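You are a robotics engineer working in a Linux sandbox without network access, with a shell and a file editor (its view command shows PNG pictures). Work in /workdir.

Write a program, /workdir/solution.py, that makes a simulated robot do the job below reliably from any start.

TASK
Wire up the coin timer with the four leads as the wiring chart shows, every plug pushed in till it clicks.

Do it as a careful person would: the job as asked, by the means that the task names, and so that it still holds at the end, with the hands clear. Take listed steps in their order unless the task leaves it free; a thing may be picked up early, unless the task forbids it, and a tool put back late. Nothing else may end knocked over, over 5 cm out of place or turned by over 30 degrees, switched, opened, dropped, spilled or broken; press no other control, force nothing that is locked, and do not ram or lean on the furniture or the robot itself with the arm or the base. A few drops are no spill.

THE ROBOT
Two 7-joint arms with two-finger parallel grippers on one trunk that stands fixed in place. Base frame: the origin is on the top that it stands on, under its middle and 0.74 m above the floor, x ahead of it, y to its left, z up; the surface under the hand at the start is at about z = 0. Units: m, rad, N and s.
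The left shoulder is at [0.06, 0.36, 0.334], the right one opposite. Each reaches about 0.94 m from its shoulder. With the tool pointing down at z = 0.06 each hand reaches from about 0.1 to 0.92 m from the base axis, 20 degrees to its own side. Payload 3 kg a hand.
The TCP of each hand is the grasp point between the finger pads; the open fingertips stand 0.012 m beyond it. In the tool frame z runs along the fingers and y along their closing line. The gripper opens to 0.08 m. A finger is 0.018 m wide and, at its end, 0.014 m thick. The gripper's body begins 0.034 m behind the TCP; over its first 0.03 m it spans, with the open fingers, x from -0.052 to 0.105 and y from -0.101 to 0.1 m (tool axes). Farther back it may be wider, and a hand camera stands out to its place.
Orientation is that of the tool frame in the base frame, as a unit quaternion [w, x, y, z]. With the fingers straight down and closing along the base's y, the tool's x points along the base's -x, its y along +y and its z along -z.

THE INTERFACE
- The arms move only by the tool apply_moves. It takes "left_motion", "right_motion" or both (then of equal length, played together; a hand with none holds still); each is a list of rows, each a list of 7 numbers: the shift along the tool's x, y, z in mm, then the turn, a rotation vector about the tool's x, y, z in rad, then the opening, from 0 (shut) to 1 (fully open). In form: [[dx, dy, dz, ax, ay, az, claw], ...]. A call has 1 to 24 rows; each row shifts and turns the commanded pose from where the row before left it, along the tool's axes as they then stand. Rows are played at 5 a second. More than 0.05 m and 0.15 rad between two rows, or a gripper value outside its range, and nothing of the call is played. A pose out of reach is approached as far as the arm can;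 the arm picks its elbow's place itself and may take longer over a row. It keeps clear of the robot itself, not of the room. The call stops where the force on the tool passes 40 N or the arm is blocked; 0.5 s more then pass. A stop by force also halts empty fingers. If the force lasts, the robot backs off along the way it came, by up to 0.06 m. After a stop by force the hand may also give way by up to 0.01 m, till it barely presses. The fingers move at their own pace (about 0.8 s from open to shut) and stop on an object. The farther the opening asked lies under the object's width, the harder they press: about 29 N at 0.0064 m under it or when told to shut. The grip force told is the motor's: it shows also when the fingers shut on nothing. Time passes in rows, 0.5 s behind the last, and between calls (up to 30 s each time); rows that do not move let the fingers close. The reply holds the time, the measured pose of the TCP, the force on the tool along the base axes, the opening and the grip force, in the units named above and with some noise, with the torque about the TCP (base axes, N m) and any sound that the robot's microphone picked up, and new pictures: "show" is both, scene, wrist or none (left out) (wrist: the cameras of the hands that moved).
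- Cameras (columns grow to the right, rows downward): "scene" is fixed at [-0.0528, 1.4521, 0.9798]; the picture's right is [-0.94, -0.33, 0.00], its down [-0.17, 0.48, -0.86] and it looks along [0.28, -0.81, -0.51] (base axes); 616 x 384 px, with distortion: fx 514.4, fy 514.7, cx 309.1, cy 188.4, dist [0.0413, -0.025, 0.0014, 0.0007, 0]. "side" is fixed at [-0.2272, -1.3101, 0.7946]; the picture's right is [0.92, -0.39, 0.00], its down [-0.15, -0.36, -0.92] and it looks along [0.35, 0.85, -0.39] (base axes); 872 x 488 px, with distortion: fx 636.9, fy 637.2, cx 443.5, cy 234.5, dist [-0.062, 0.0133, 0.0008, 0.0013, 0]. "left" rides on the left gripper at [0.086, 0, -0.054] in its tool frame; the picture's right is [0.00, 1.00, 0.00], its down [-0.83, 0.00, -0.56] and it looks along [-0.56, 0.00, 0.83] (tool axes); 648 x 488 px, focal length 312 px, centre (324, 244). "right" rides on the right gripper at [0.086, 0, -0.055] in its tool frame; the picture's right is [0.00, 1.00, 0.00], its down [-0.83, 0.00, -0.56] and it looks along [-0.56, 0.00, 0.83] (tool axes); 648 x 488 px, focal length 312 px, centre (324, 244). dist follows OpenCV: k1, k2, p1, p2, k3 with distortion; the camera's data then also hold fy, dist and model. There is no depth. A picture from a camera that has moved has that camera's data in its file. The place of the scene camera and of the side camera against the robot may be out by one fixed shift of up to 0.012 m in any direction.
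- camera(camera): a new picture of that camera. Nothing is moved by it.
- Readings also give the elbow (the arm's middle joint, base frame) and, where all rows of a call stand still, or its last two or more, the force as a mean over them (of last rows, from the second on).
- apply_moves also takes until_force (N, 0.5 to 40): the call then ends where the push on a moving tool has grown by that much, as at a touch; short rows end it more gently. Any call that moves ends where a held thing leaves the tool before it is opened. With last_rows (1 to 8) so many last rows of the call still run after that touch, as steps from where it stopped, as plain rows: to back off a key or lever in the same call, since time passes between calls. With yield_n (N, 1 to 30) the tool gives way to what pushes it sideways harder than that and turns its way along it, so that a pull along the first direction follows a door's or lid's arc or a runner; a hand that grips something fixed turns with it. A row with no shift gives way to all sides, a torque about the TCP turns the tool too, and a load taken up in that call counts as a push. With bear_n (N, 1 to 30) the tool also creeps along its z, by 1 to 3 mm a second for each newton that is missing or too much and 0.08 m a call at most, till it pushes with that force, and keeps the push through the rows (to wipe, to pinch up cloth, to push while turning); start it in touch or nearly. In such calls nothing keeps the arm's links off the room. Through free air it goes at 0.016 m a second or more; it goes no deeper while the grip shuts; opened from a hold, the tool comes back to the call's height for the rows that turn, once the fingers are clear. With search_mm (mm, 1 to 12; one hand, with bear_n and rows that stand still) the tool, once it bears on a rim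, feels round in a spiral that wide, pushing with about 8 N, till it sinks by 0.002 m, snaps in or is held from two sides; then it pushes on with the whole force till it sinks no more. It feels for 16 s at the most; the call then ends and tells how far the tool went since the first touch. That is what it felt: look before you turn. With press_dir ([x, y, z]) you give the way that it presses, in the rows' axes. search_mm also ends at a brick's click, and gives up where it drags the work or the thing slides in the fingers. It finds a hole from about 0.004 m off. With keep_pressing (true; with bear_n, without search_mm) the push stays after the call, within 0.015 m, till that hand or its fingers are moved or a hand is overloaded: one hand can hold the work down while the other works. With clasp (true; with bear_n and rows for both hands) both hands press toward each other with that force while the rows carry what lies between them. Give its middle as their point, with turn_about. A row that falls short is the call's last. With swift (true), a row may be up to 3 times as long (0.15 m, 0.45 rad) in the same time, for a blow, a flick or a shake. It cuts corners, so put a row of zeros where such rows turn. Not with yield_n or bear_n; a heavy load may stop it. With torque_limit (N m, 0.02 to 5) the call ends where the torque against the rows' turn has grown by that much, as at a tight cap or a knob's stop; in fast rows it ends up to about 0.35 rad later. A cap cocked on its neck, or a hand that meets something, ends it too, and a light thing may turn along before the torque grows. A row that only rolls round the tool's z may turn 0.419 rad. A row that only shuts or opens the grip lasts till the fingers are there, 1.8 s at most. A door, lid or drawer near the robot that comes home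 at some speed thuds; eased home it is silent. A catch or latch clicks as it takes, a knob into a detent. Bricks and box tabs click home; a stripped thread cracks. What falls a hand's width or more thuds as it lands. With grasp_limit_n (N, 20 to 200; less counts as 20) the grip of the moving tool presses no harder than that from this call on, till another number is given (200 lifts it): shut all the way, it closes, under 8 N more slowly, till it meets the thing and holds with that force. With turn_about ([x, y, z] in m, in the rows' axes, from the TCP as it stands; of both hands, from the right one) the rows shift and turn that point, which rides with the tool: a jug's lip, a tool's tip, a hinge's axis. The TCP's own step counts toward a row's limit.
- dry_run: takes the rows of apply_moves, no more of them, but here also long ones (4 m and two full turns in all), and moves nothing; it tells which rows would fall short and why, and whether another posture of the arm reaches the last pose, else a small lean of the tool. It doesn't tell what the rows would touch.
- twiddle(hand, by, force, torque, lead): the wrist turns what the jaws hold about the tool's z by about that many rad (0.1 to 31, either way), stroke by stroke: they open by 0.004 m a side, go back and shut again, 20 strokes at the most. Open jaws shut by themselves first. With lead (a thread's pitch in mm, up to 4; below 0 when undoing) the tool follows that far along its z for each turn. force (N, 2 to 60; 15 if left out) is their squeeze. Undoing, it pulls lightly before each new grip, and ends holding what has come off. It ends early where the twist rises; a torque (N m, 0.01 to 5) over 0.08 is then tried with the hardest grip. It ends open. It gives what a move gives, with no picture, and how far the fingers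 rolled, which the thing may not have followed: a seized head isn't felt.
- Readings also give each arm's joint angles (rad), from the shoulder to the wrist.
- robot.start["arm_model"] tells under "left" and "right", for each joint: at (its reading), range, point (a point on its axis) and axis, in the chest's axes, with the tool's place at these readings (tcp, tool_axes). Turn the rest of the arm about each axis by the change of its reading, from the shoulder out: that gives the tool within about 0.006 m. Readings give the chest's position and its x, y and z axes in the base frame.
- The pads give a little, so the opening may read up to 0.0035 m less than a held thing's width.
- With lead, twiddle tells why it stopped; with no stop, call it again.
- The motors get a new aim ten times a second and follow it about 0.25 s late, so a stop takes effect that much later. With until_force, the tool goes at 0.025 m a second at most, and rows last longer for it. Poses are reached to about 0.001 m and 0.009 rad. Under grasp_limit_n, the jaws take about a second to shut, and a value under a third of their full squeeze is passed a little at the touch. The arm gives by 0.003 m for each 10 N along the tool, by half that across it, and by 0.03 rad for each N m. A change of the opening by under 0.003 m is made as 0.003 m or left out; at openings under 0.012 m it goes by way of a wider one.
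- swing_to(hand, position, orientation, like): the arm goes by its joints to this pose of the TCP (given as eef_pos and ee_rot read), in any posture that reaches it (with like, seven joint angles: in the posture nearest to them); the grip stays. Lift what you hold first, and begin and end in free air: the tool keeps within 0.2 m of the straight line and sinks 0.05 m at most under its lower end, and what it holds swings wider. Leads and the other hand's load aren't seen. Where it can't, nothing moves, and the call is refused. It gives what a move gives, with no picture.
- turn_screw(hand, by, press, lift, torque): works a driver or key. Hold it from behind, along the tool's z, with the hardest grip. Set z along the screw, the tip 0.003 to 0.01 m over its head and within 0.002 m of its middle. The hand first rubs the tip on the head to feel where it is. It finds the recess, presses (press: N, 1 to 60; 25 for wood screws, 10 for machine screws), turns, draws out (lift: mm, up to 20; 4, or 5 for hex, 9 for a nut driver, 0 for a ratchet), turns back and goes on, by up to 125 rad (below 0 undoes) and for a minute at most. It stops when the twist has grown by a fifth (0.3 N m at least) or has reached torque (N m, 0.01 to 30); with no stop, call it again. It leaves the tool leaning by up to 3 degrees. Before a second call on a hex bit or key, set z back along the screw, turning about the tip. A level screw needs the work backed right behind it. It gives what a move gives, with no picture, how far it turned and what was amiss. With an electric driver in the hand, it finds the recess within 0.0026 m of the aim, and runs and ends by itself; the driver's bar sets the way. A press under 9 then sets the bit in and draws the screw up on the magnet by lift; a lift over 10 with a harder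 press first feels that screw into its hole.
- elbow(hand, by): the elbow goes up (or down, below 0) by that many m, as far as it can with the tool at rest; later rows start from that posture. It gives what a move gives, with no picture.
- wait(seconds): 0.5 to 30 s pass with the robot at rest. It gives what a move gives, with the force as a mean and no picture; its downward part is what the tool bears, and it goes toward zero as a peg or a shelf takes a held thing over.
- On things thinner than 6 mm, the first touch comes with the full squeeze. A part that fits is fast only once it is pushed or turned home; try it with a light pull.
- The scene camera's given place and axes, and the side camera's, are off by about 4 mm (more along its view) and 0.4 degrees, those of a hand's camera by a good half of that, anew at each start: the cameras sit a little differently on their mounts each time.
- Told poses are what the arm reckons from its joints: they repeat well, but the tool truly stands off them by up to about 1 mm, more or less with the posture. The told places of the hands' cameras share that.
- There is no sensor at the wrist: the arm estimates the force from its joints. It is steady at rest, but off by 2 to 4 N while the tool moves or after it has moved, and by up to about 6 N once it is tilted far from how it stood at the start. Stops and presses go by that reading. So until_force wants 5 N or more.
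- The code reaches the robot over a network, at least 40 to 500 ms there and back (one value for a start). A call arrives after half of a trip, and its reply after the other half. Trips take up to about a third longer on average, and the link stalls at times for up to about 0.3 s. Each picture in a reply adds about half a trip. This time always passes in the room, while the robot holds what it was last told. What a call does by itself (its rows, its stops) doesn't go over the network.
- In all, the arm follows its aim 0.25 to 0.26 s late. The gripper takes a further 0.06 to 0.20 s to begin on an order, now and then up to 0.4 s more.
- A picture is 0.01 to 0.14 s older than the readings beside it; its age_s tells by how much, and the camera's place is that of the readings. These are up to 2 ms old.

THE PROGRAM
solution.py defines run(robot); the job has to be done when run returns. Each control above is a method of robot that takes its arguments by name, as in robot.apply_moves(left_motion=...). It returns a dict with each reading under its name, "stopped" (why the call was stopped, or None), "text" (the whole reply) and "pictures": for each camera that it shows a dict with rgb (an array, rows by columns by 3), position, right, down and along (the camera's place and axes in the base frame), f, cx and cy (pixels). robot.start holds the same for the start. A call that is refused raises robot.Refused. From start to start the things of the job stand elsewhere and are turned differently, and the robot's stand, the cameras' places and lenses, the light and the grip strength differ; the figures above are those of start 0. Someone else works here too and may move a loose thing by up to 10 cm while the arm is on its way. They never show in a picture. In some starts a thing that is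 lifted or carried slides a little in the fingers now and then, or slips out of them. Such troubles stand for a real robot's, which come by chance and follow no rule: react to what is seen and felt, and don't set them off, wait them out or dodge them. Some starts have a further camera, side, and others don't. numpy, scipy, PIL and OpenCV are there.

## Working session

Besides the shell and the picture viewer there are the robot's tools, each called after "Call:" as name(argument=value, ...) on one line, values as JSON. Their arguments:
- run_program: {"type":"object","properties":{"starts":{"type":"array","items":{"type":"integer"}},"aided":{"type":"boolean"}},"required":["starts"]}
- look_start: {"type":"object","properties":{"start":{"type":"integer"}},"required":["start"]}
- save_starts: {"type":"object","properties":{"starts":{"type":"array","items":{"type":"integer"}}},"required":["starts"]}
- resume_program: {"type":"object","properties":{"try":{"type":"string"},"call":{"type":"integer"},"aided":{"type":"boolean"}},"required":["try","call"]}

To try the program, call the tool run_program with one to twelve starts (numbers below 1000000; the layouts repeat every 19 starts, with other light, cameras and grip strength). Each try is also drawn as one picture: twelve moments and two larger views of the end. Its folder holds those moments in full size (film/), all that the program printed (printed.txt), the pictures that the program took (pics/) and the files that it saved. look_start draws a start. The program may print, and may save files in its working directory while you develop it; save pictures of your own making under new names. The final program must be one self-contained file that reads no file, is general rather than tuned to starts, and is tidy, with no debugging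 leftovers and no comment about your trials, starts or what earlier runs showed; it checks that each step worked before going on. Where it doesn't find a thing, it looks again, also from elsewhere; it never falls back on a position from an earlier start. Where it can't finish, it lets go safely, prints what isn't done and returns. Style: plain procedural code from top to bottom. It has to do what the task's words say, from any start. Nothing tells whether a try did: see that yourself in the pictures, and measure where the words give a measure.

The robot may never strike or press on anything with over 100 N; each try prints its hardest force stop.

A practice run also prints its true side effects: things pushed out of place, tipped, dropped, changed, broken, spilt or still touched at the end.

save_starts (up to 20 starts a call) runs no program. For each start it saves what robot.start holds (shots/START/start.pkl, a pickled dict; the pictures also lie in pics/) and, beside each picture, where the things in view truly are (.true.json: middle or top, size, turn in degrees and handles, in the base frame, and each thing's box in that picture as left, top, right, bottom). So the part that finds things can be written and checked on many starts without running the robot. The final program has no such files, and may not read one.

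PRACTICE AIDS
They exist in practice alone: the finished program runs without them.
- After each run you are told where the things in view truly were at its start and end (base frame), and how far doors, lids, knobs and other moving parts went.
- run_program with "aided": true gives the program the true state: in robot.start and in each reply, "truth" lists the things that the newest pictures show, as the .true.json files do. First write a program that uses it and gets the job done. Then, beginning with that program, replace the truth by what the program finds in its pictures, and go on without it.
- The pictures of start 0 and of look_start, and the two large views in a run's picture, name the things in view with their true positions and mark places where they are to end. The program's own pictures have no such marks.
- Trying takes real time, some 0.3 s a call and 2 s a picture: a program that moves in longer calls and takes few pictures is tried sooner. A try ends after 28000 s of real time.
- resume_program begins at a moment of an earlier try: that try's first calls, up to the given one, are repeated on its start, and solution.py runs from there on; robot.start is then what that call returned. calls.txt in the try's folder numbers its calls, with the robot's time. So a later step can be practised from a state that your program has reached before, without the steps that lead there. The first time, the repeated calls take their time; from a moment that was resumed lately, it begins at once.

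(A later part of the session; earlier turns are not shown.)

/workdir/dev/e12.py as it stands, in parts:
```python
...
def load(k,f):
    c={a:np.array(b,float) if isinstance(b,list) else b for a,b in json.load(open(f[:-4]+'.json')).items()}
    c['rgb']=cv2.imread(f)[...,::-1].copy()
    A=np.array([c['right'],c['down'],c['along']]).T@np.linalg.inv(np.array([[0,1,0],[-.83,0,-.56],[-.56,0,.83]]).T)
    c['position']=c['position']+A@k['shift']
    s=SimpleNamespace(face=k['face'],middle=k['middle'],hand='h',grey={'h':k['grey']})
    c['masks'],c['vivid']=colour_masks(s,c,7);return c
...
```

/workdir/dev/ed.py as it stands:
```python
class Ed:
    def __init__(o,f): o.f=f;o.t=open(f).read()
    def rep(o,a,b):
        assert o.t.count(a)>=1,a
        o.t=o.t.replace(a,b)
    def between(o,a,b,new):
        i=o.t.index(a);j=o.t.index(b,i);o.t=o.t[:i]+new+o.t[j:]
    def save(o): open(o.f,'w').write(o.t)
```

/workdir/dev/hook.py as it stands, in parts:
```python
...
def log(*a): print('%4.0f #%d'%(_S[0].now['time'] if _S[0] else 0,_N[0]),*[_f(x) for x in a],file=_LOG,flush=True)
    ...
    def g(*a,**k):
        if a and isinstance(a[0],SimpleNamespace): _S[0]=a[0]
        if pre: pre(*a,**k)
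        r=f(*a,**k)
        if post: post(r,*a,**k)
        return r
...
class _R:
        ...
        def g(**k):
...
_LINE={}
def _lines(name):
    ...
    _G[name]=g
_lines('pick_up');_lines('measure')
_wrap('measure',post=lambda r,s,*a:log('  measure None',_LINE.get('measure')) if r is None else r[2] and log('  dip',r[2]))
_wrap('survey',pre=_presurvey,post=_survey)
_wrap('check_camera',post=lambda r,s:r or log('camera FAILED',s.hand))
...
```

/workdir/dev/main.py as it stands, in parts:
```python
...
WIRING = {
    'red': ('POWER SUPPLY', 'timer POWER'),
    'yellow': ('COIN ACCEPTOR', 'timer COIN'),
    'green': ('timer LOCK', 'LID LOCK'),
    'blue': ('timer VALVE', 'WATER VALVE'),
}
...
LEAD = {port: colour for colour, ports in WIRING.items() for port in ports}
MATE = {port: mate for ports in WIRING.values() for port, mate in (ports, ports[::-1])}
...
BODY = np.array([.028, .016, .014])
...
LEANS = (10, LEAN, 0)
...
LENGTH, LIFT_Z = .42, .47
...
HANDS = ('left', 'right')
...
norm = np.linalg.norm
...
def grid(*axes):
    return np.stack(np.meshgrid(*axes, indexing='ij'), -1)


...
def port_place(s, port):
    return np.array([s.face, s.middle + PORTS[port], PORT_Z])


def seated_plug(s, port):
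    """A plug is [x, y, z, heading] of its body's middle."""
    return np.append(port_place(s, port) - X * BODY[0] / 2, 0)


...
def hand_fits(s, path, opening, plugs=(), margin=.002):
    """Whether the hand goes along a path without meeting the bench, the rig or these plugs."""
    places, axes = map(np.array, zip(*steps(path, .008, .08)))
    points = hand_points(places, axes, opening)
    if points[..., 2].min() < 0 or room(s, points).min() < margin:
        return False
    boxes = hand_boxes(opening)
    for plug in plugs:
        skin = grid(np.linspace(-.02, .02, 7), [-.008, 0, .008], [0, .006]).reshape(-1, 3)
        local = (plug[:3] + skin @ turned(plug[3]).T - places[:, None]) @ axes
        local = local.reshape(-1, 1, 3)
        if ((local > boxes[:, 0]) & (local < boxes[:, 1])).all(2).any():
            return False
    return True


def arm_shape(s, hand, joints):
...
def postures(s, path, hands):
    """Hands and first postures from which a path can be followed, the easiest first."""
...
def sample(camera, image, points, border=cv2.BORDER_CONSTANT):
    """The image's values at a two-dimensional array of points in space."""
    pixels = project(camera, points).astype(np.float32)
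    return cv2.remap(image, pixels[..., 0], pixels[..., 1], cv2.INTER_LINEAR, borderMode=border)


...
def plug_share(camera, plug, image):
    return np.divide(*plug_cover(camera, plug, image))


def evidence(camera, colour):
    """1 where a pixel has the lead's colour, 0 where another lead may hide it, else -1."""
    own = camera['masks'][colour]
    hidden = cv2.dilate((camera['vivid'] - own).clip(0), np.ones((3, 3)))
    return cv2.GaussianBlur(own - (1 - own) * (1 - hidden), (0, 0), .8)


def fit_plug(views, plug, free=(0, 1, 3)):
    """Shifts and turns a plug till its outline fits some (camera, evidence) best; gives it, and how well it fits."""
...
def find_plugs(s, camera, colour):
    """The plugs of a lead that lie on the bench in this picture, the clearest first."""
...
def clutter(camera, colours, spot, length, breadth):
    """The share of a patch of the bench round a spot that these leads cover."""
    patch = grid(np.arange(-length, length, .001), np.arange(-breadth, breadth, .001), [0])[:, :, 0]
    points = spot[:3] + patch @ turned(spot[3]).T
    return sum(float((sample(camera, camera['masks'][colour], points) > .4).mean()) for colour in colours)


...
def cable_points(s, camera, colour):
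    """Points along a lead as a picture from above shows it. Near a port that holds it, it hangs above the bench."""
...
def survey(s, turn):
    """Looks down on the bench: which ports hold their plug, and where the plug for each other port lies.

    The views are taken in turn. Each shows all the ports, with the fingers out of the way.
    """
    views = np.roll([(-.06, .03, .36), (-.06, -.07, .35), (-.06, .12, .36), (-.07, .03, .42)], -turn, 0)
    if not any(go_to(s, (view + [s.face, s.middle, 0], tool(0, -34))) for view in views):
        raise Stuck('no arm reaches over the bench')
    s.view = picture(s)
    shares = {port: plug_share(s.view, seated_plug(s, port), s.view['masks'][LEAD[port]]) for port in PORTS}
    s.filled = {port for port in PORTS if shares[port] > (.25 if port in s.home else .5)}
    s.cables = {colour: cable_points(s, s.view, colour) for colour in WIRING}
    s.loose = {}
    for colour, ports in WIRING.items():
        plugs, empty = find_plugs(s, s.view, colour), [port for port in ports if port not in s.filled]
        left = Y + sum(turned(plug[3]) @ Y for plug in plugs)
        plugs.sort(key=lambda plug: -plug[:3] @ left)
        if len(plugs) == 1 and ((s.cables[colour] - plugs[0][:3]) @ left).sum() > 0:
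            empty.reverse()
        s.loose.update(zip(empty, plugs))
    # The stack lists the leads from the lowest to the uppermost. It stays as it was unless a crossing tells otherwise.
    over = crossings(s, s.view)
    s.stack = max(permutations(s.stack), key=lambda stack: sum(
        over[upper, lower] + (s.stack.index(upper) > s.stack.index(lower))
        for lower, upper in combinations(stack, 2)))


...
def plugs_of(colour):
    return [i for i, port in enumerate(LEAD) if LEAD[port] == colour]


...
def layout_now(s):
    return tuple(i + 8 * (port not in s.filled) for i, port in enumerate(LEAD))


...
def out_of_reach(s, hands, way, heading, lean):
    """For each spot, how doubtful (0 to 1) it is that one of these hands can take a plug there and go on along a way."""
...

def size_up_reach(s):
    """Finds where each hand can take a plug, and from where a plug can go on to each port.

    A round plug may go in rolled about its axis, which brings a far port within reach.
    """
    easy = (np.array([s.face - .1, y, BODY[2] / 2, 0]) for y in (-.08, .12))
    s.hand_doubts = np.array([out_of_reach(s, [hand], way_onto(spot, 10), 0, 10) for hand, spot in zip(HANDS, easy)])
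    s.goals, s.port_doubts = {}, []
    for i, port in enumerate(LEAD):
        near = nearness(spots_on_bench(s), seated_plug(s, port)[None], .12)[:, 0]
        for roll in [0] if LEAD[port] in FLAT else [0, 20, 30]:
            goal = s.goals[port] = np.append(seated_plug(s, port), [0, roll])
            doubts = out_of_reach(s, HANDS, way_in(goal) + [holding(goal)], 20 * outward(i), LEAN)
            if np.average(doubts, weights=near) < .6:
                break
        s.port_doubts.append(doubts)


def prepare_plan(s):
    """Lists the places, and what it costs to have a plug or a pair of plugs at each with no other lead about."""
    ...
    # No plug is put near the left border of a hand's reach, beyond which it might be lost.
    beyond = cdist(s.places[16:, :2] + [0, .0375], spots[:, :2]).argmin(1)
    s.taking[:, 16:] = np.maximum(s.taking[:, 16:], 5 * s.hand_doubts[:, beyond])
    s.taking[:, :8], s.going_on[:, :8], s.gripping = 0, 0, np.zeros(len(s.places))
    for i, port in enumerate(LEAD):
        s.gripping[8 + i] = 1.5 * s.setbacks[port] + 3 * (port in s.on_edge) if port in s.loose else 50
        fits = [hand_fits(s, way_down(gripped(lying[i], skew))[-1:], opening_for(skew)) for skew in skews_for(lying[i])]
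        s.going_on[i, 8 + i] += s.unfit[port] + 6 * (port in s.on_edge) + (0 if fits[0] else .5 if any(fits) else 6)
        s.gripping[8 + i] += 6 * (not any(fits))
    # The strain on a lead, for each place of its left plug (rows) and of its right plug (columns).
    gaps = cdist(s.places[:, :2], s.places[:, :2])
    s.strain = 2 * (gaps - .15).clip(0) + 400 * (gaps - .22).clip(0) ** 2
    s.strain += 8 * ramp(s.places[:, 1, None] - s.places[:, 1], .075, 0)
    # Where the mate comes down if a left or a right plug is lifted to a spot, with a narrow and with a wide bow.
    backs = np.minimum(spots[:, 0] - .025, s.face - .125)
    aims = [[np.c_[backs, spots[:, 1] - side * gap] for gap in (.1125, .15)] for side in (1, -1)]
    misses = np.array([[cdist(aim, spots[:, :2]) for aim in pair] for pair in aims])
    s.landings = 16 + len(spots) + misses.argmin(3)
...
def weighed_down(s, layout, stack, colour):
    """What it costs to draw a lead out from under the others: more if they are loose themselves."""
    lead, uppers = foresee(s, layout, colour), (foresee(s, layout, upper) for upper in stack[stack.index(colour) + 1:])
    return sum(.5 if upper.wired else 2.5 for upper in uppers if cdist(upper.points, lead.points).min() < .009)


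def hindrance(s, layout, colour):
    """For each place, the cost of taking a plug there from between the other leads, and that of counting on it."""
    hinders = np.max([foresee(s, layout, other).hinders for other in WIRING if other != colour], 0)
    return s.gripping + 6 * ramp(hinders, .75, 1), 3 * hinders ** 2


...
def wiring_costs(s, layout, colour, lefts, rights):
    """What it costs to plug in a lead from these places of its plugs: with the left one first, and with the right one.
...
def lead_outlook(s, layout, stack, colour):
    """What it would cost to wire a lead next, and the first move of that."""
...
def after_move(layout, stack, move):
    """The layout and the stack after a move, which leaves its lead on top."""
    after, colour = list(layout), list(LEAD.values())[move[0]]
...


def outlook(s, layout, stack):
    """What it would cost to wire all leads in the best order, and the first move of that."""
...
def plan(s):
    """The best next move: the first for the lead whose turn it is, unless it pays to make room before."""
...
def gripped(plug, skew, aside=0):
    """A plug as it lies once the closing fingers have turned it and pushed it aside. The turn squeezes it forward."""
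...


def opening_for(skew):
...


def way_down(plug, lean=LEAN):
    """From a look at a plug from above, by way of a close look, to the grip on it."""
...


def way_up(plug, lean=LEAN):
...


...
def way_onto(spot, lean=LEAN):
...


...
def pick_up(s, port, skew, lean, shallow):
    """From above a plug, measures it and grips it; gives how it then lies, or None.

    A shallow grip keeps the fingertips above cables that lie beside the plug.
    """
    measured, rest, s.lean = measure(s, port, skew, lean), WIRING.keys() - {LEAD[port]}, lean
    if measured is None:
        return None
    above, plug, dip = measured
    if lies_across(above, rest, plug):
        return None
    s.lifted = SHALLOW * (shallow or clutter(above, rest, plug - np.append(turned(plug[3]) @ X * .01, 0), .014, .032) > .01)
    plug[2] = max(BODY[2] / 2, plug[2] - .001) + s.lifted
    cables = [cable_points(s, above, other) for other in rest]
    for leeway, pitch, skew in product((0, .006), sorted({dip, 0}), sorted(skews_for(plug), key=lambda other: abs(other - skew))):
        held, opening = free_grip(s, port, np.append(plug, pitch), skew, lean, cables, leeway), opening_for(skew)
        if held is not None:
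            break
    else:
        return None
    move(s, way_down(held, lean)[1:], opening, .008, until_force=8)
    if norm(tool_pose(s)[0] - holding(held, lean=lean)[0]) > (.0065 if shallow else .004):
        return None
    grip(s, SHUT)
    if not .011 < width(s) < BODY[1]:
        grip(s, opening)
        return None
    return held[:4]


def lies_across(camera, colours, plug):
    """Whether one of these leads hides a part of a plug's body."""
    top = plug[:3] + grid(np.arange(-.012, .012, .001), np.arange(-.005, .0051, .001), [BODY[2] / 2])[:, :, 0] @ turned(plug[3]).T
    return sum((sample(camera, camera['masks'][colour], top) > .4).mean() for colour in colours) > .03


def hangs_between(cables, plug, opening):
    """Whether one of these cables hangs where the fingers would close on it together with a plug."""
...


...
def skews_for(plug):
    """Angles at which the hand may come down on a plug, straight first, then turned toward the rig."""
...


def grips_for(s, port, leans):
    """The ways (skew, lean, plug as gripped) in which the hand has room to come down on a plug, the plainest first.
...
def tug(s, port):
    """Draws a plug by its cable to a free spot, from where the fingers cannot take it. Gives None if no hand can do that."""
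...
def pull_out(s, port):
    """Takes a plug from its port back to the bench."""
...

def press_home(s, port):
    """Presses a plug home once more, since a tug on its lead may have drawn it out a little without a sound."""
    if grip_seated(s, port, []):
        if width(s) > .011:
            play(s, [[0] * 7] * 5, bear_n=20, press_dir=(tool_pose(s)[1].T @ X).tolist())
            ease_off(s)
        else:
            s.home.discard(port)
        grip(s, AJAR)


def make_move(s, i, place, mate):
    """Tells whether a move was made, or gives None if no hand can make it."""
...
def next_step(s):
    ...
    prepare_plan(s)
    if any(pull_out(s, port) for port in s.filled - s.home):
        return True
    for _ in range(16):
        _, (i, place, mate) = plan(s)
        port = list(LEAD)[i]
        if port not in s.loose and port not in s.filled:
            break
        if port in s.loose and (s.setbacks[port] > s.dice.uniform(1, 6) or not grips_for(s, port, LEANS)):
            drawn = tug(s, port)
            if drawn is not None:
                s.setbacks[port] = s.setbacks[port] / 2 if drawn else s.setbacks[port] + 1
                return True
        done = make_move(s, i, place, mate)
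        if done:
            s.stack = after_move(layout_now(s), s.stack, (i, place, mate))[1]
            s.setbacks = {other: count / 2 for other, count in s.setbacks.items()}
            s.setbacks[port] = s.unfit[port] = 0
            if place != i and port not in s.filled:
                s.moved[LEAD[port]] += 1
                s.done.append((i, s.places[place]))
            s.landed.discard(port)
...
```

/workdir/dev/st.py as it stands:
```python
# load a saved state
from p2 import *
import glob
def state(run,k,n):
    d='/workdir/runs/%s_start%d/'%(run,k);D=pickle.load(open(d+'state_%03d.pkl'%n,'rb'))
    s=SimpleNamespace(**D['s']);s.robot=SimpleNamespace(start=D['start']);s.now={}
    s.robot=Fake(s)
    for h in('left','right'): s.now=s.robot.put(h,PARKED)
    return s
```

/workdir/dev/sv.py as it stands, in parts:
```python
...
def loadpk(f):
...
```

View /workdir/dev/s.png

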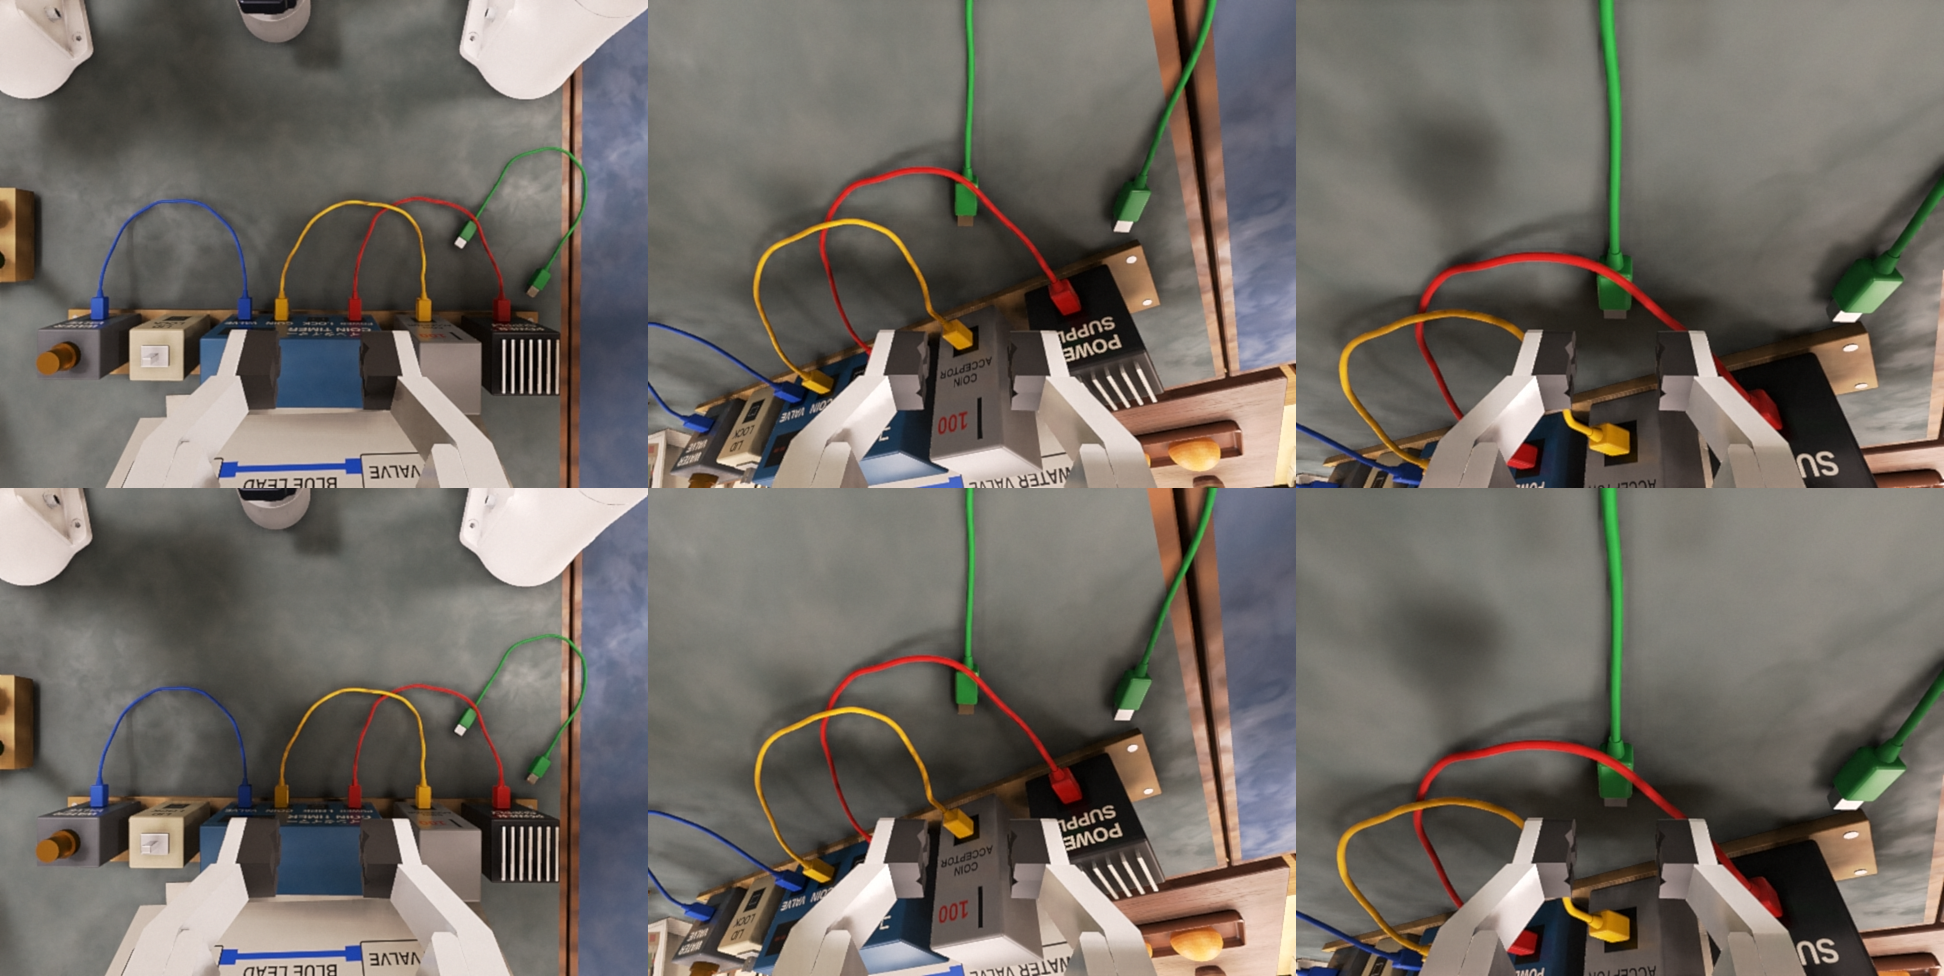

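```bash
cd /workdir/dev; cat > t2.py <<'EOF'
from st import *
import main as M,time,sys
SH='rL rR yL yR gL gR bL bR'.split()
def pl(s,p): return '%s(%.0f,%.0f)'%('~'*bool(s.rough[p]),(s.face-s.places[p,0])*1e3,(s.places[p,1]-s.middle)*1e3)
def mv(s,m): return SH[m[0]]+('' if m[1]==m[0] else pl(s,m[1]))+(pl(s,m[2]) if s.rough[m[2]] else '')
def show(s):
    M.prepare_plan(s);L=M.layout_now(s)
    print('stack',s.stack,'moved',s.moved)
    print('taking',s.taking[:,8:16].round(1).tolist());print('going_on',[round(s.going_on[i,8+i],1) for i in range(8)],'grip',s.gripping[8:16])
    for c in M.WIRING:
        if all(L[i]<8 for i in M.plugs_of(c)): continue
        cost,m=M.lead_outlook(s,L,s.stack,c);l,r=M.plugs_of(c);g,k=M.hindrance(s,L,c)
        rest=M.outlook(s,*M.after_move(L,s.stack,(l,l,r)))
        print(c,'%.1f'%cost,mv(s,m),'at once',M.wiring_costs(s,L,c,L[l],L[r]).round(1),'grips',g[[L[l],L[r]]].round(1),'risks',k[[L[l],L[r]]].round(1),'w',M.weighed_down(s,L,s.stack,c),'| rest %.1f'%rest[0],rest[1] and mv(s,rest[1]))
    c,m=M.plan(s);print('plan %.1f'%c,mv(s,m))
if __name__=='__main__':
    for a in sys.argv[3:]:
        print('---',a);show(state(sys.argv[1],int(sys.argv[2]),int(a)))
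EOF
OMP_NUM_THREADS=1 python t2.py 028 67 34 107 123 139 155
```

```text
--- 34
stack ('red', 'green', 'blue', 'yellow') moved {'red': 0, 'yellow': 1, 'green': 0, 'blue': 0}
taking [[5.0, 0.0, 0.0, 5.0, 5.0, 5.0, 0.0, 0.0], [0.0, 0.0, 3.3, 5.0, 3.3, 0.0, 0.0, 0.0]]
going_on [np.float64(1.0), np.float64(1.0), np.float64(5.0), np.float64(11.0), np.float64(1.0), np.float64(3.2), np.float64(1.0), np.float64(1.5)] grip [0. 0. 0. 6. 0. 0. 0. 0.]
red 5.4 rL at once [2.2 2.4] grips [0. 0.] risks [0. 0.] w 7.5 | rest 14.2 yL(75,50)~(125,-100)
yellow 5.5 yL(75,-112) at once [55.3 30.2] grips [0. 6.] risks [0.1 0. ] w 0 | rest 16.5 bL
green 8.4 gR(75,-100)~(125,50) at once [12.5 37.1] grips [0. 0.] risks [0. 0.] w 5.0 | rest 17.2 rL(100,175)~(125,62)
blue 4.8 bL at once [2.5 2.7] grips [0. 0.] risks [0. 0.] w 2.5 | rest 17.2 gR(125,-62)~(150,50)
plan 17.4 yL(200,-250)
--- 107
stack ('green', 'blue', 'yellow', 'red') moved {'red': 2, 'yellow': 1, 'green': 0, 'blue': 1}
taking [[5.0, 2.5, 0.0, 5.0, 5.0, 5.0, 0.0, 0.0], [0.0, -0.0, 5.0, 5.0, 3.3, 0.0, 0.0, 1.6]]
going_on [np.float64(1.0), np.float64(1.0), np.float64(5.0), np.float64(11.0), np.float64(1.0), np.float64(3.2), np.float64(1.0), np.float64(1.0)] grip [ 0.  0.  0.  6.  0.  0. 50.  0.]
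red 2.0 rR at once [3.1 2. ] grips [0. 0.] risks [0. 0.] w 0 | rest 14.4 yL(75,50)~(125,-100)
yellow 6.5 yL(50,75)~(125,-38) at once [55.  30.2] grips [0. 6.] risks [0. 0.] w 2.5 | rest 14.6 rL(100,188)~(125,75)
green 10.1 gR(100,213) at once [12.5 37.1] grips [0. 0.] risks [0. 0.] w 7.5 | rest 16.8 rR
blue 3.9 bR at once [51.   1.1] grips [0. 0.] risks [0. 0.] w 5.0 | rest 20.2 rR
plan 15.3 rR(200,12)
--- 123
stack ('green', 'blue', 'yellow', 'red') moved {'red': 3, 'yellow': 1, 'green': 0, 'blue': 1}
taking [[5.0, 0.4, 0.0, 5.0, 5.0, 5.0, 0.0, 0.0], [0.0, 0.0, 5.0, 5.0, 3.3, 0.0, 0.0, 1.6]]
going_on [np.float64(1.0), np.float64(1.0), np.float64(5.0), np.float64(11.0), np.float64(1.0), np.float64(3.2), np.float64(1.0), np.float64(1.0)] grip [ 0.  0.  0.  6.  0.  0. 50.  0.]
red 2.0 rR at once [4. 2.] grips [0. 0.] risks [0. 0.] w 0 | rest 14.4 yL(75,50)~(125,-100)
yellow 6.5 yL(50,75)~(125,-38) at once [55.  30.2] grips [0. 6.] risks [0. 0.] w 2.5 | rest 14.9 rL(100,188)~(125,75)
green 10.1 gR(100,213) at once [12.5 37.1] grips [0. 0.] risks [0. 0.] w 7.5 | rest 19.6 rR(100,50)~(125,163)
blue 3.9 bR at once [51.   1.1] grips [0. 0.] risks [0. 0.] w 5.0 | rest 20.2 rR
plan 15.6 rR(200,12)
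--- 139
stack ('green', 'blue', 'yellow', 'red') moved {'red': 4, 'yellow': 1, 'green': 0, 'blue': 1}
taking [[5.0, 0.5, 0.0, 5.0, 5.0, 5.0, 0.0, 0.0], [0.0, 0.0, 5.0, 5.0, 3.3, 0.0, 0.0, 1.6]]
going_on [np.float64(1.0), np.float64(1.0), np.float64(5.0), np.float64(11.0), np.float64(1.0), np.float64(3.2), np.float64(1.0), np.float64(1.0)] grip [ 0.  0.  0.  6.  0.  0. 50.  0.]
red 2.0 rR at once [3.9 2. ] grips [0. 0.] risks [0. 0.] w 0 | rest 14.4 yL(75,50)~(125,-100)
yellow 6.5 yL(50,75)~(125,-38) at once [55.  30.2] grips [0. 6.] risks [0. 0.] w 2.5 | rest 12.0 rR
green 10.1 gR(100,213) at once [12.5 37.1] grips [0. 0.] risks [0. 0.] w 7.5 | rest 16.8 rR
blue 3.9 bR at once [51.   1.1] grips [0. 0.] risks [0. 0.] w 5.0 | rest 20.2 rR
plan 16.2 rL(150,200)
--- 155
stack ('green', 'blue', 'yellow', 'red') moved {'red': 5, 'yellow': 1, 'green': 0, 'blue': 1}
taking [[5.0, 0.5, 0.0, 5.0, 5.0, 5.0, 0.0, 0.0], [0.0, 0.0, 5.0, 5.0, 3.3, 0.0, 0.0, 1.6]]
going_on [np.float64(1.0), np.float64(1.0), np.float64(5.0), np.float64(11.0), np.float64(1.0), np.float64(3.2), np.float64(1.0), np.float64(1.0)] grip [ 0.  0.  0.  6.  0.  0. 50.  0.]
red 4.9 rR(100,50)~(125,163) at once [6.4 6.8] grips [2.6 0. ] risks [2.2 0. ] w 0 | rest 14.4 yL(75,50)~(125,-100)
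yellow 6.5 yL(50,75)~(125,-38) at once [55.1 30.2] grips [0. 6.] risks [0. 0.] w 2.5 | rest 12.0 bR
green 10.1 gR(100,262) at once [12.9 37. ] grips [0. 0.] risks [0.  0.4] w 7.5 | rest 16.8 rR
blue 3.9 bR at once [51.   1.1] grips [0. 0.] risks [0. 0.] w 5.0 | rest 20.9 yL(50,62)~(125,-50)
plan 19.3 rR(175,150)~(200,262)
```

```bash
cd /workdir/dev; cat >> t2.py <<'EOF'
def chain(s,L,st):
    o=[]
    while True:
        c,m=M.outlook(s,L,st)
        if m is None: return ' > '.join(o)
        col=list(M.LEAD.values())[m[0]];l,r=M.plugs_of(col)
        o.append('%s %.1f w%.1f'%(mv(s,m),M.lead_outlook(s,L,st,col)[0],M.weighed_down(s,L,st,col)));L,st=M.after_move(L,st,(l,l,r))
EOF
cat > t3.py <<'EOF'
from t2 import *
for a in sys.argv[3:]:
    s=state(sys.argv[1],int(sys.argv[2]),int(a));M.prepare_plan(s);L=M.layout_now(s);c,m=M.plan(s)
    print(a,' '.join('%s%s'%(SH[i],pl(s,8+i)) for i in range(8) if L[i]>=8),''.join(x[0] for x in s.stack))
    print('  as is %.1f'%M.outlook(s,L,s.stack)[0],chain(s,L,s.stack));A=M.after_move(L,s.stack,m);print('  after',mv(s,m),'%.1f'%M.outlook(s,*A)[0],chain(s,*A))
EOF
OMP_NUM_THREADS=1 python t3.py 028 67 34 52 68 92 107 123 139 155 172 190 205
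```

```text
34 rL(114,144) rR(56,38) yL(71,-223) yR(119,-332) gL(48,340) gR(117,241) bL(110,-55) bR(43,-155) rgby
  as is 19.5 rL 5.4 w7.5 > yL(75,50)~(125,-100) 4.3 w0.0 > bL 2.5 w0.0 > gL(100,-50)~(125,-162) 7.4 w0.5
  after yL(200,-250) 14.6 bL 2.5 w0.0 > gR(125,-62)~(150,50) 3.5 w0.0 > rL(100,175)~(125,62) 3.9 w0.5 > yL(75,50)~(125,-62) 4.7 w0.0
52 rL(112,140) rR(53,35) yL(137,-254) yR(117,-337) gL(49,335) gR(115,235) bL(108,-58) bR(41,-158) rgyb
  as is 15.1 bL 2.5 w0.0 > gR(125,-62)~(150,50) 3.5 w0.0 > rL(100,175)~(125,62) 3.9 w0.5 > yL(75,50)~(125,-62) 5.2 w0.5
  after bL 14.2 bR 1.6 w0.0 > gR(125,-62)~(150,50) 3.5 w0.0 > rL(100,175)~(125,62) 3.9 w0.5 > yL(75,50)~(125,-62) 5.2 w0.5
68 rL(112,140) rR(54,34) yL(120,-232) yR(117,-337) gL(49,334) gR(115,235) bR(40,-160) gyrb
  as is 21.5 yL(50,75)~(125,-38) 6.9 w2.5 > bR 1.6 w0.0 > rR(125,62)~(150,175) 4.2 w0.5 > gL(100,-50)~(125,-162) 7.4 w0.5
  after bR(50,-188) 18.3 rL 2.3 w0.0 > yL(75,50)~(125,-100) 4.6 w0.0 > bR 1.1 w0.0 > gL(100,-50)~(125,-162) 7.4 w0.5
92 rL(112,140) rR(54,35) yL(135,-205) yR(117,-336) gL(49,335) gR(115,235) bR(96,-154) gbyr
  as is 18.7 rL 2.5 w0.0 > yL(75,50)~(125,-100) 4.8 w0.0 > bR 1.1 w0.0 > gL(100,-50)~(125,-162) 7.4 w0.5
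  after rR(150,0)~(175,150) 12.6 yL(50,62)~(125,-50) 4.3 w0.0 > bR 1.1 w0.0 > gR(125,-62)~(150,88) 3.6 w0.0 > rR~(175,150) 2.1 w0.0
107 rL(148,167) rR(174,52) yL(137,-200) yR(120,-330) gL(48,340) gR(117,241) bR(98,-151) gbyr
  as is 18.0 rR 2.0 w0.0 > yL(75,50)~(125,-100) 4.5 w0.0 > bR 1.1 w0.0 > gL(100,-50)~(125,-162) 7.4 w0.5
  after rR(200,12) 12.5 yL(50,75)~(125,-38) 4.0 w0.0 > bR 1.1 w0.0 > gR(50,-162)~(125,-50) 3.6 w0.0 > rR 2.4 w0.0
123 rL(146,164) rR(148,14) yL(137,-200) yR(119,-330) gL(48,340) gR(117,241) bR(98,-151) gbyr
  as is 18.0 rR 2.0 w0.0 > yL(75,50)~(125,-100) 4.5 w0.0 > bR 1.1 w0.0 > gL(100,-50)~(125,-162) 7.4 w0.5
  after rR(200,12) 12.5 yL(50,75)~(125,-38) 4.0 w0.0 > bR 1.1 w0.0 > gR(50,-162)~(125,-50) 3.6 w0.0 > rR 2.4 w0.0
139 rL(146,162) rR(201,53) yL(136,-201) yR(119,-330) gL(48,340) gR(117,241) bR(98,-151) gbyr
  as is 18.0 rR 2.0 w0.0 > yL(75,50)~(125,-100) 4.5 w0.0 > bR 1.1 w0.0 > gL(100,-50)~(125,-162) 7.4 w0.5
  after rL(150,200) 12.6 yL(50,75)~(125,-38) 4.0 w0.0 > bR 1.1 w0.0 > gR(50,-162)~(125,-50) 3.6 w0.0 > rR 2.5 w0.0
155 rL(72,217) rR(189,45) yL(137,-201) yR(120,-331) gL(49,340) gR(117,240) bR(98,-151) gbyr
  as is 20.0 yL(50,75)~(125,-38) 6.5 w2.5 > bR 3.9 w2.5 > gR(50,-162)~(125,-50) 6.1 w2.5 > rR 2.0 w0.0
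  after rR(175,150)~(200,262) 15.2 yL(50,75)~(125,-38) 4.0 w0.0 > bR 1.1 w0.0 > gR(50,-162)~(125,-50) 3.6 w0.0 > rR(100,75)~(125,188) 5.0 w0.0
172 rL(72,217) rR(147,128) yL(137,-200) yR(120,-330) gL(49,341) gR(117,241) bR(98,-151) gbyr
  as is 20.7 rL 4.8 w0.0 > yL(75,50)~(125,-100) 4.5 w0.0 > bR 1.1 w0.0 > gL(100,-50)~(125,-162) 7.4 w0.5
  after rR(75,112) 13.9 yL(50,62)~(125,-50) 4.3 w0.0 > bR 1.1 w0.0 > gR(50,-162)~(125,-50) 3.6 w0.0 > rR 3.5 w0.5
190 rL(73,212) rR(172,-1) yL(137,-201) yR(119,-330) gL(49,340) gR(117,241) bR(98,-151) gbyr
  as is 19.4 rR 3.5 w0.0 > yL(75,50)~(125,-100) 4.5 w0.0 > bR 1.1 w0.0 > gL(100,-50)~(125,-162) 7.4 w0.5
  after rR(75,112) 14.0 yL(50,62)~(125,-50) 4.3 w0.0 > bR 1.1 w0.0 > gR(50,-162)~(125,-50) 3.6 w0.0 > rR 3.6 w0.5
205 rL(147,205) rR(169,53) yL(137,-201) yR(120,-331) gL(48,340) gR(119,239) bR(98,-151) gbyr
  as is 19.4 rR 3.4 w0.0 > yL(75,50)~(125,-100) 4.5 w0.0 > bR 1.1 w0.0 > gL(100,-50)~(125,-162) 7.4 w0.5
  after rR(200,100) 14.4 yL(50,75)~(125,-38) 4.0 w0.0 > bR 1.1 w0.0 > gR(50,-162)~(125,-50) 3.6 w0.0 > rR 4.2 w0.0
```

```bash
cd /workdir/dev; cat > t4.py <<'EOF'
from sv import *
ims=[]
for a in sys.argv[2:]:
    k,n=map(int,a.split(':'));d='/workdir/runs/%s_start%d/'%(sys.argv[1],k)
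    S=pickle.load(open(d+'state_%03d.pkl'%n,'rb'))['s'];f=[f for f in sorted(glob.glob(d+'survey_*.pkl')) if int(f[-7:-4])<=n][-1];D=loadpk(f);c=D['cam'];k=.0013
    P=grid(np.arange(D['face']+.02,D['face']-.37,-k),D['middle']+np.arange(.56,-.4,-k),[.005])[:,:,0]
    im=sample(c,c['rgb'],P)[...,::-1].copy();im2=im//3
    for col,bgr in zip(WIRING,((0,0,255),(0,255,255),(0,255,0),(255,120,0))):
        for v in S['cables'][col]: cv2.circle(im2,(int((D['middle']+.56-v[1])/k),int((D['face']+.02-v[0])/k)),1,bgr,-1)
    ims.append(np.hstack([im,im2]))
cv2.imwrite('s.png',np.vstack(ims))
EOF
python t4.py 028 67:107 67:155 67:205
```

```text
(no output)
```

View /workdir/dev/s.png

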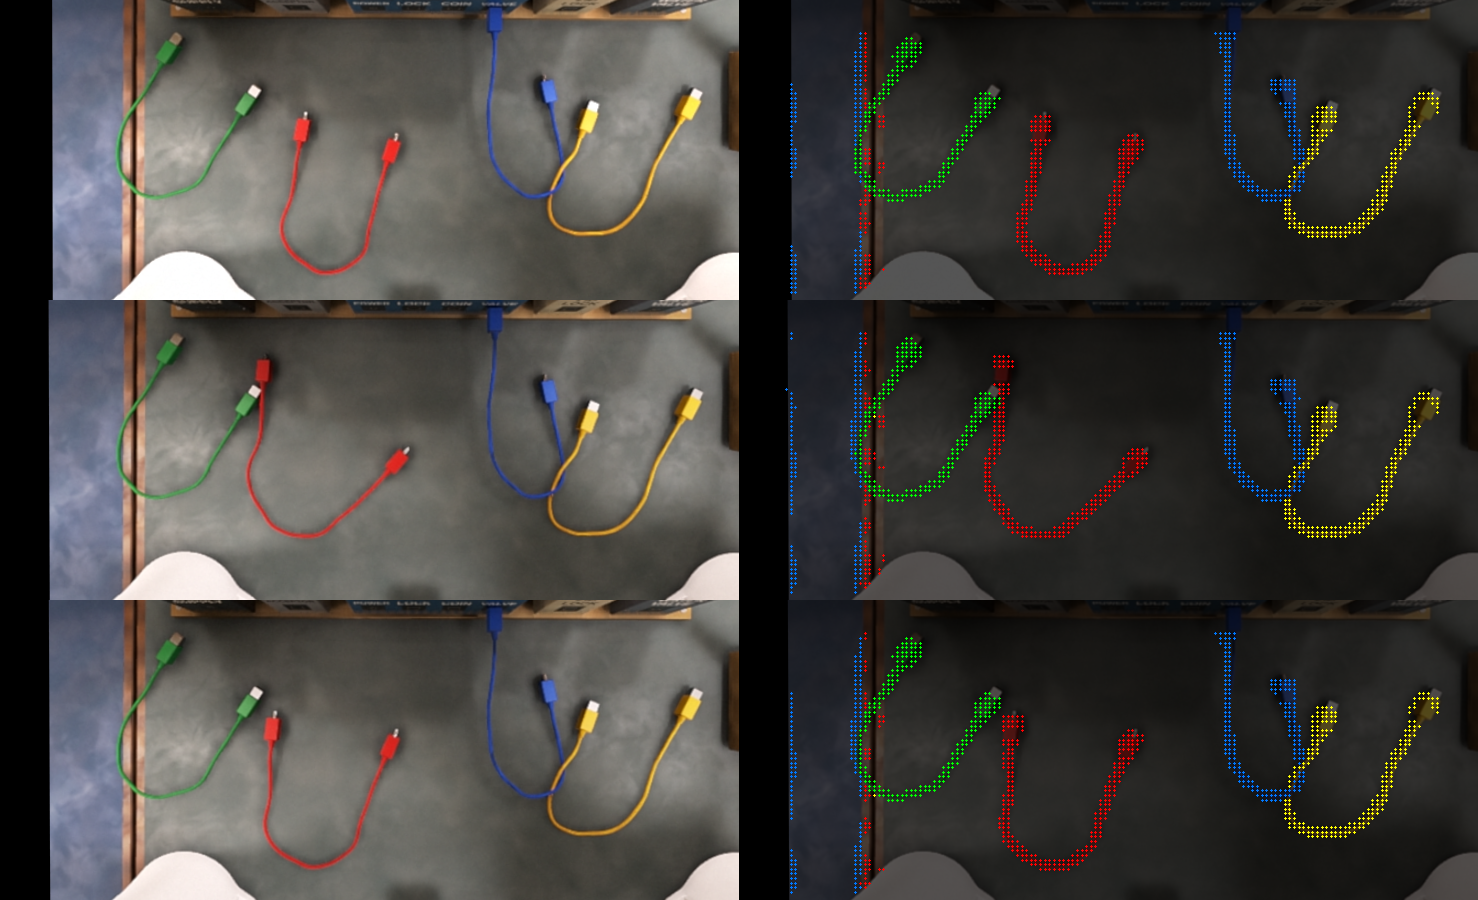

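```bash
cd /workdir/dev; cat > e14.py <<'EOF'
from ed import *
e=Ed('main.py')
e.rep('''    s.cables = {colour: cable_points(s, s.view, colour) for colour in WIRING}
    s.loose = {}
    for colour, ports in WIRING.items():
        plugs, empty = find_plugs(s, s.view, colour), [port for port in ports if port not in s.filled]
''','''    s.cables, s.loose = {}, {}
    for colour, ports in WIRING.items():
        plugs, empty = find_plugs(s, s.view, colour), [port for port in ports if port not in s.filled]
        # What lies farther from the plugs than the cable reaches merely has its colour.
        ends = np.reshape(plugs + [seated_plug(s, port) for port in ports if port in s.filled], (-1, 4))
        points = cable_points(s, s.view, colour)
        s.cables[colour] = points[cdist(points[:, :2], ends[:, :2]).sum(1) < LENGTH]
''')
e.rep('''def size_up_reach(s):''','''def easy_way(s, hand, lean):
    """The way onto a spot of the bench that this hand reaches with ease."""
    return way_onto(np.array([s.face - .1, -.08 if hand == 'left' else .12, BODY[2] / 2, 0]), lean)


def within_reach(s, plug):
    """Whether a hand can take a plug, turned as it is, and bring it nearer."""
    grips = [(gripped(plug, skew), lean, hand) for skew, lean, hand in product(skews_for(plug)[[0, 3]], LEANS[:2], HANDS)]
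    return any(postures(s, way_down(held, lean) + way_up(held, lean) + easy_way(s, hand, lean), [hand]) for held, lean, hand in grips)


def size_up_reach(s):''')
e.rep('''    easy = (np.array([s.face - .1, y, BODY[2] / 2, 0]) for y in (-.08, .12))
    s.hand_doubts = np.array([out_of_reach(s, [hand], way_onto(spot, 10), 0, 10) for hand, spot in zip(HANDS, easy)])
''','''    s.hand_doubts = np.array([out_of_reach(s, [hand], easy_way(s, hand, 10), 0, 10) for hand in HANDS])
''')
e.rep('''        s.gripping[8 + i] += 6 * (not any(fits))
''','''        doubtful = port in s.loose and s.taking[:, 8 + i].min() > .5
        s.gripping[8 + i] += 6 * (not any(fits) or (doubtful and not within_reach(s, lying[i])))
''')
e.rep('''    if lies_across(above, rest, plug):
        return None''','''    if hidden_share(above, rest, plug) > .03 + .05 * s.setbacks[port]:
        return None''')
e.rep('''def lies_across(camera, colours, plug):
    """Whether one of these leads hides a part of a plug's body."""''','''def hidden_share(camera, colours, plug):
    """How much of a plug's top these leads lie across."""''')
e.rep("for colour in colours) > .03\n","for colour in colours)\n")
e.rep('''def press_home(s, port):''','''def get_at(s, port):
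    """Frees a plug that the fingers cannot take: by a tug or, failing that, by unplugging a lead that hangs over it."""
    plug = s.loose[port]
    over = [other for other in s.filled - {MATE[port]} if (norm(s.cables[LEAD[other]][:, :2] - plug[:2], axis=1) < .035).any()]
    freed = None if over and s.setbacks[port] > 5 else tug(s, port)
    if freed is None and over and s.setbacks[port] > 2:
        return pull_out(s, min(over, key=lambda other: norm(port_place(s, other) - plug[:3])))
    return freed


def press_home(s, port):''')
e.between("        if port in s.loose and (s.setbacks[port] > s.dice","        done = make_move(",'''        if port in s.loose.keys() - tried and (s.setbacks[port] > s.dice.uniform(1, 6) or not grips_for(s, port, LEANS)):
            tried.add(port)
            freed = get_at(s, port)
            s.setbacks[port] = s.setbacks[port] / 2 if freed else s.setbacks[port] + 1
            if freed is not None:
                return True
''')
e.rep('''        return True
    for _ in range(16):''','''        return True
    tried = set()
    for _ in range(16):''')
e.save()
e=Ed('hook.py')
e.rep("_lines('pick_up');_lines('measure')","_lines('pick_up')\n_wrap('hidden_share',post=lambda r,*a:r>.03 and log('  hidden',r))\n_wrap('within_reach',post=lambda r,s,p:r or log('  unreachable',p))")
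e.rep("log('  measure None',_LINE.get('measure'))","log('  measure None')")
e.save()
EOF
python e14.py; cat p2.py | head -80; cat > t5.py <<'EOF'
from e12 import *
import re
d='/workdir/runs/028_start67';D=loadpk(d+'/survey_391.pkl')
k=dict(face=D['face'],middle=D['middle'],grey=D['grey'],shift=np.array([.5,1.2,-.8])/1000)
A=load(k,d+'/pics/448_right.png');p,q=fit_plug([(A,evidence(A,'green'))],D['loose']['LID LOCK']);print(p,q,hidden_share(A,['red','yellow','blue'],p))
C=load(k,d+'/pics/450_right.png');p,q=fit_plug([(A,evidence(A,'green')),(C,evidence(C,'green'))],p,range(4));print(p,q,plug_share(C,p,evidence(C,'green')),hidden_share(A,['red','yellow','blue'],p))
s=SimpleNamespace(face=D['face'],middle=D['middle'],filled=D['filled'])
for sk in skews_for(p): print(sk,[hangs_between([cable_points(s,A,'red')],gripped(p,sk,a),opening_for(sk)-.005) for a in(0,.0035,-.0035)])
EOF
python t5.py
```

```text
# whole job on a stand-in robot with an ideal cable
from p1 import *
class Fake:
    class Refused(Exception): pass
    def __init__(o,s): o.s=s;o.start=s.robot.start
    def put(o,hand,j):
        n=dict(o.s.now);P,R,_,_=arm_shape(o.s,hand,np.array([j]));n[hand+'_joint angles']=list(j);n[hand+'_eef_pos']=P[0];n[hand+'_ee_rot']=np.roll(Rotation.from_matrix(R[0]).as_quat(),1);n['stopped']=None;return n
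    def swing_to(o,hand,position,orientation,like): o.hops+=1;return o.put(hand,like)
    def dry_run(o,**k): return {'text':''}
    hops=0
O=[];LAST=[None]
def pk(s,port,skew,lean,sh): O[-1]+=':'+s.hand[0]+('%+d'%skew if skew else '')+('' if lean in(10,30) else 'l%d'%lean);return None
M.pick_up=pk
m0=M.make_move
def put(s,i,p,lift=False):
    port=list(LEAD)[i];m=MATE[port];N=lambda v:NOISE*s.dice.normal(0,v)
    if p is None: s.filled.add(port);s.home.add(port);del s.loose[port];p=seated_plug(s,port)
    else: s.loose[port]=p+[N(.002),N(.002),0,N(4)-10*outward(i)*lift];p=s.loose[port]
    q=s.loose.get(m,seated_plug(s,m))
    if m in s.loose and not lift:
        d=norm(q[:2]-p[:2])
        if d>.33: q[:2]=p[:2]+(q[:2]-p[:2])*.33/d;O[-1]+='drag%.0f'%((d-.33)*1000)
        g=outward(i^1)*(q[1]-p[1])
        if port in s.filled: q[0]+=max(.003,(s.face-q[0]-.06)*.17)+N(.002);q[1]+=outward(i^1)*(.005-(g-.08)*.11)+N(.002)
        q[3]=outward(i^1)*np.clip((g-.11)*290+N(8),-25,60)
    c=LEAD[port];B=bow(np.array([p,q] if i%2==0 else [q,p]));z=np.full(48,.007)
    for pt in s.filled.intersection(WIRING[c]):
        near=np.abs(B[:,1]-port_place(s,pt)[1])<.07;z[near]=(.003+.039*ramp(s.face-B[:,0],.13,.045))[near]
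    s.cables[c]=np.c_[B,z]
def mm(s,i,place,mate):
    O.append(fm(s,(i,place,mate)));port=list(LEAD)[i]
    if port in s.filled: O[-1]+='PULL';s.filled.discard(port);s.home.discard(port);put(s,i,s.places[place].copy());return True
    r=m0(s,i,place,mate)
    if r is None: O[-1]='x'+O[-1];return None
    if s.rough[mate]: s.loose[MATE[port]]=s.places[mate]+NOISE*np.array([s.dice.normal(0,.012),s.dice.normal(0,.007),0,s.dice.normal(0,6)])+[0,0,0,-19*outward(i)]
    put(s,i,None if place==i else s.places[place].copy(),s.rough[mate]);return True
M.make_move=mm
NOISE=1;SEED=int(os.environ.get('SEED',0))
sw0=M.swing
def sw(s,g,p=None):
    r=sw0(s,g,p)
    if not r: O.append('!sw'+s.hand[0])
    return r
M.swing=sw
if __name__=='__main__':
  for k in map(int,sys.argv[1:]):
    st=list(permutations(WIRING));s=synth(k,st[(k*7+SEED*5)%24]);s.robot=Fake(s);s.dice=np.random.default_rng(k+100*SEED);O.clear();O.append(''.join(c[0] for c in s.stack));t=time.time();n=0
    for h in('left','right'): s.now=s.robot.put(h,PARKED)
    while len(s.home)<8 and n<24:
        begin(s,[(np.array([s.face-.06,s.middle+.03,.36]),tool(0,-34))],[s.hand]);n+=1
        if not next_step(s): O.append('STUCK');break
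    print(k,'n%d'%n,*O,'hops',s.robot.hops,'%.0fs'%(time.time()-t),flush=True)
[ 3.210e-01  2.770e-01  7.000e-03 -3.304e+01] 0.7701883894989813 0.056818181818181816
[ 3.2026e-01  2.7700e-01  7.5000e-03 -3.3040e+01] 0.7420358277274551 0.6887675649540645 0.056818181818181816
0 [np.False_, np.True_, np.False_]
12 [np.True_, np.True_, np.False_]
-12 [np.False_, np.True_, np.False_]
24 [np.True_, np.True_, np.True_]
-24 [np.True_, np.True_, np.False_]
```

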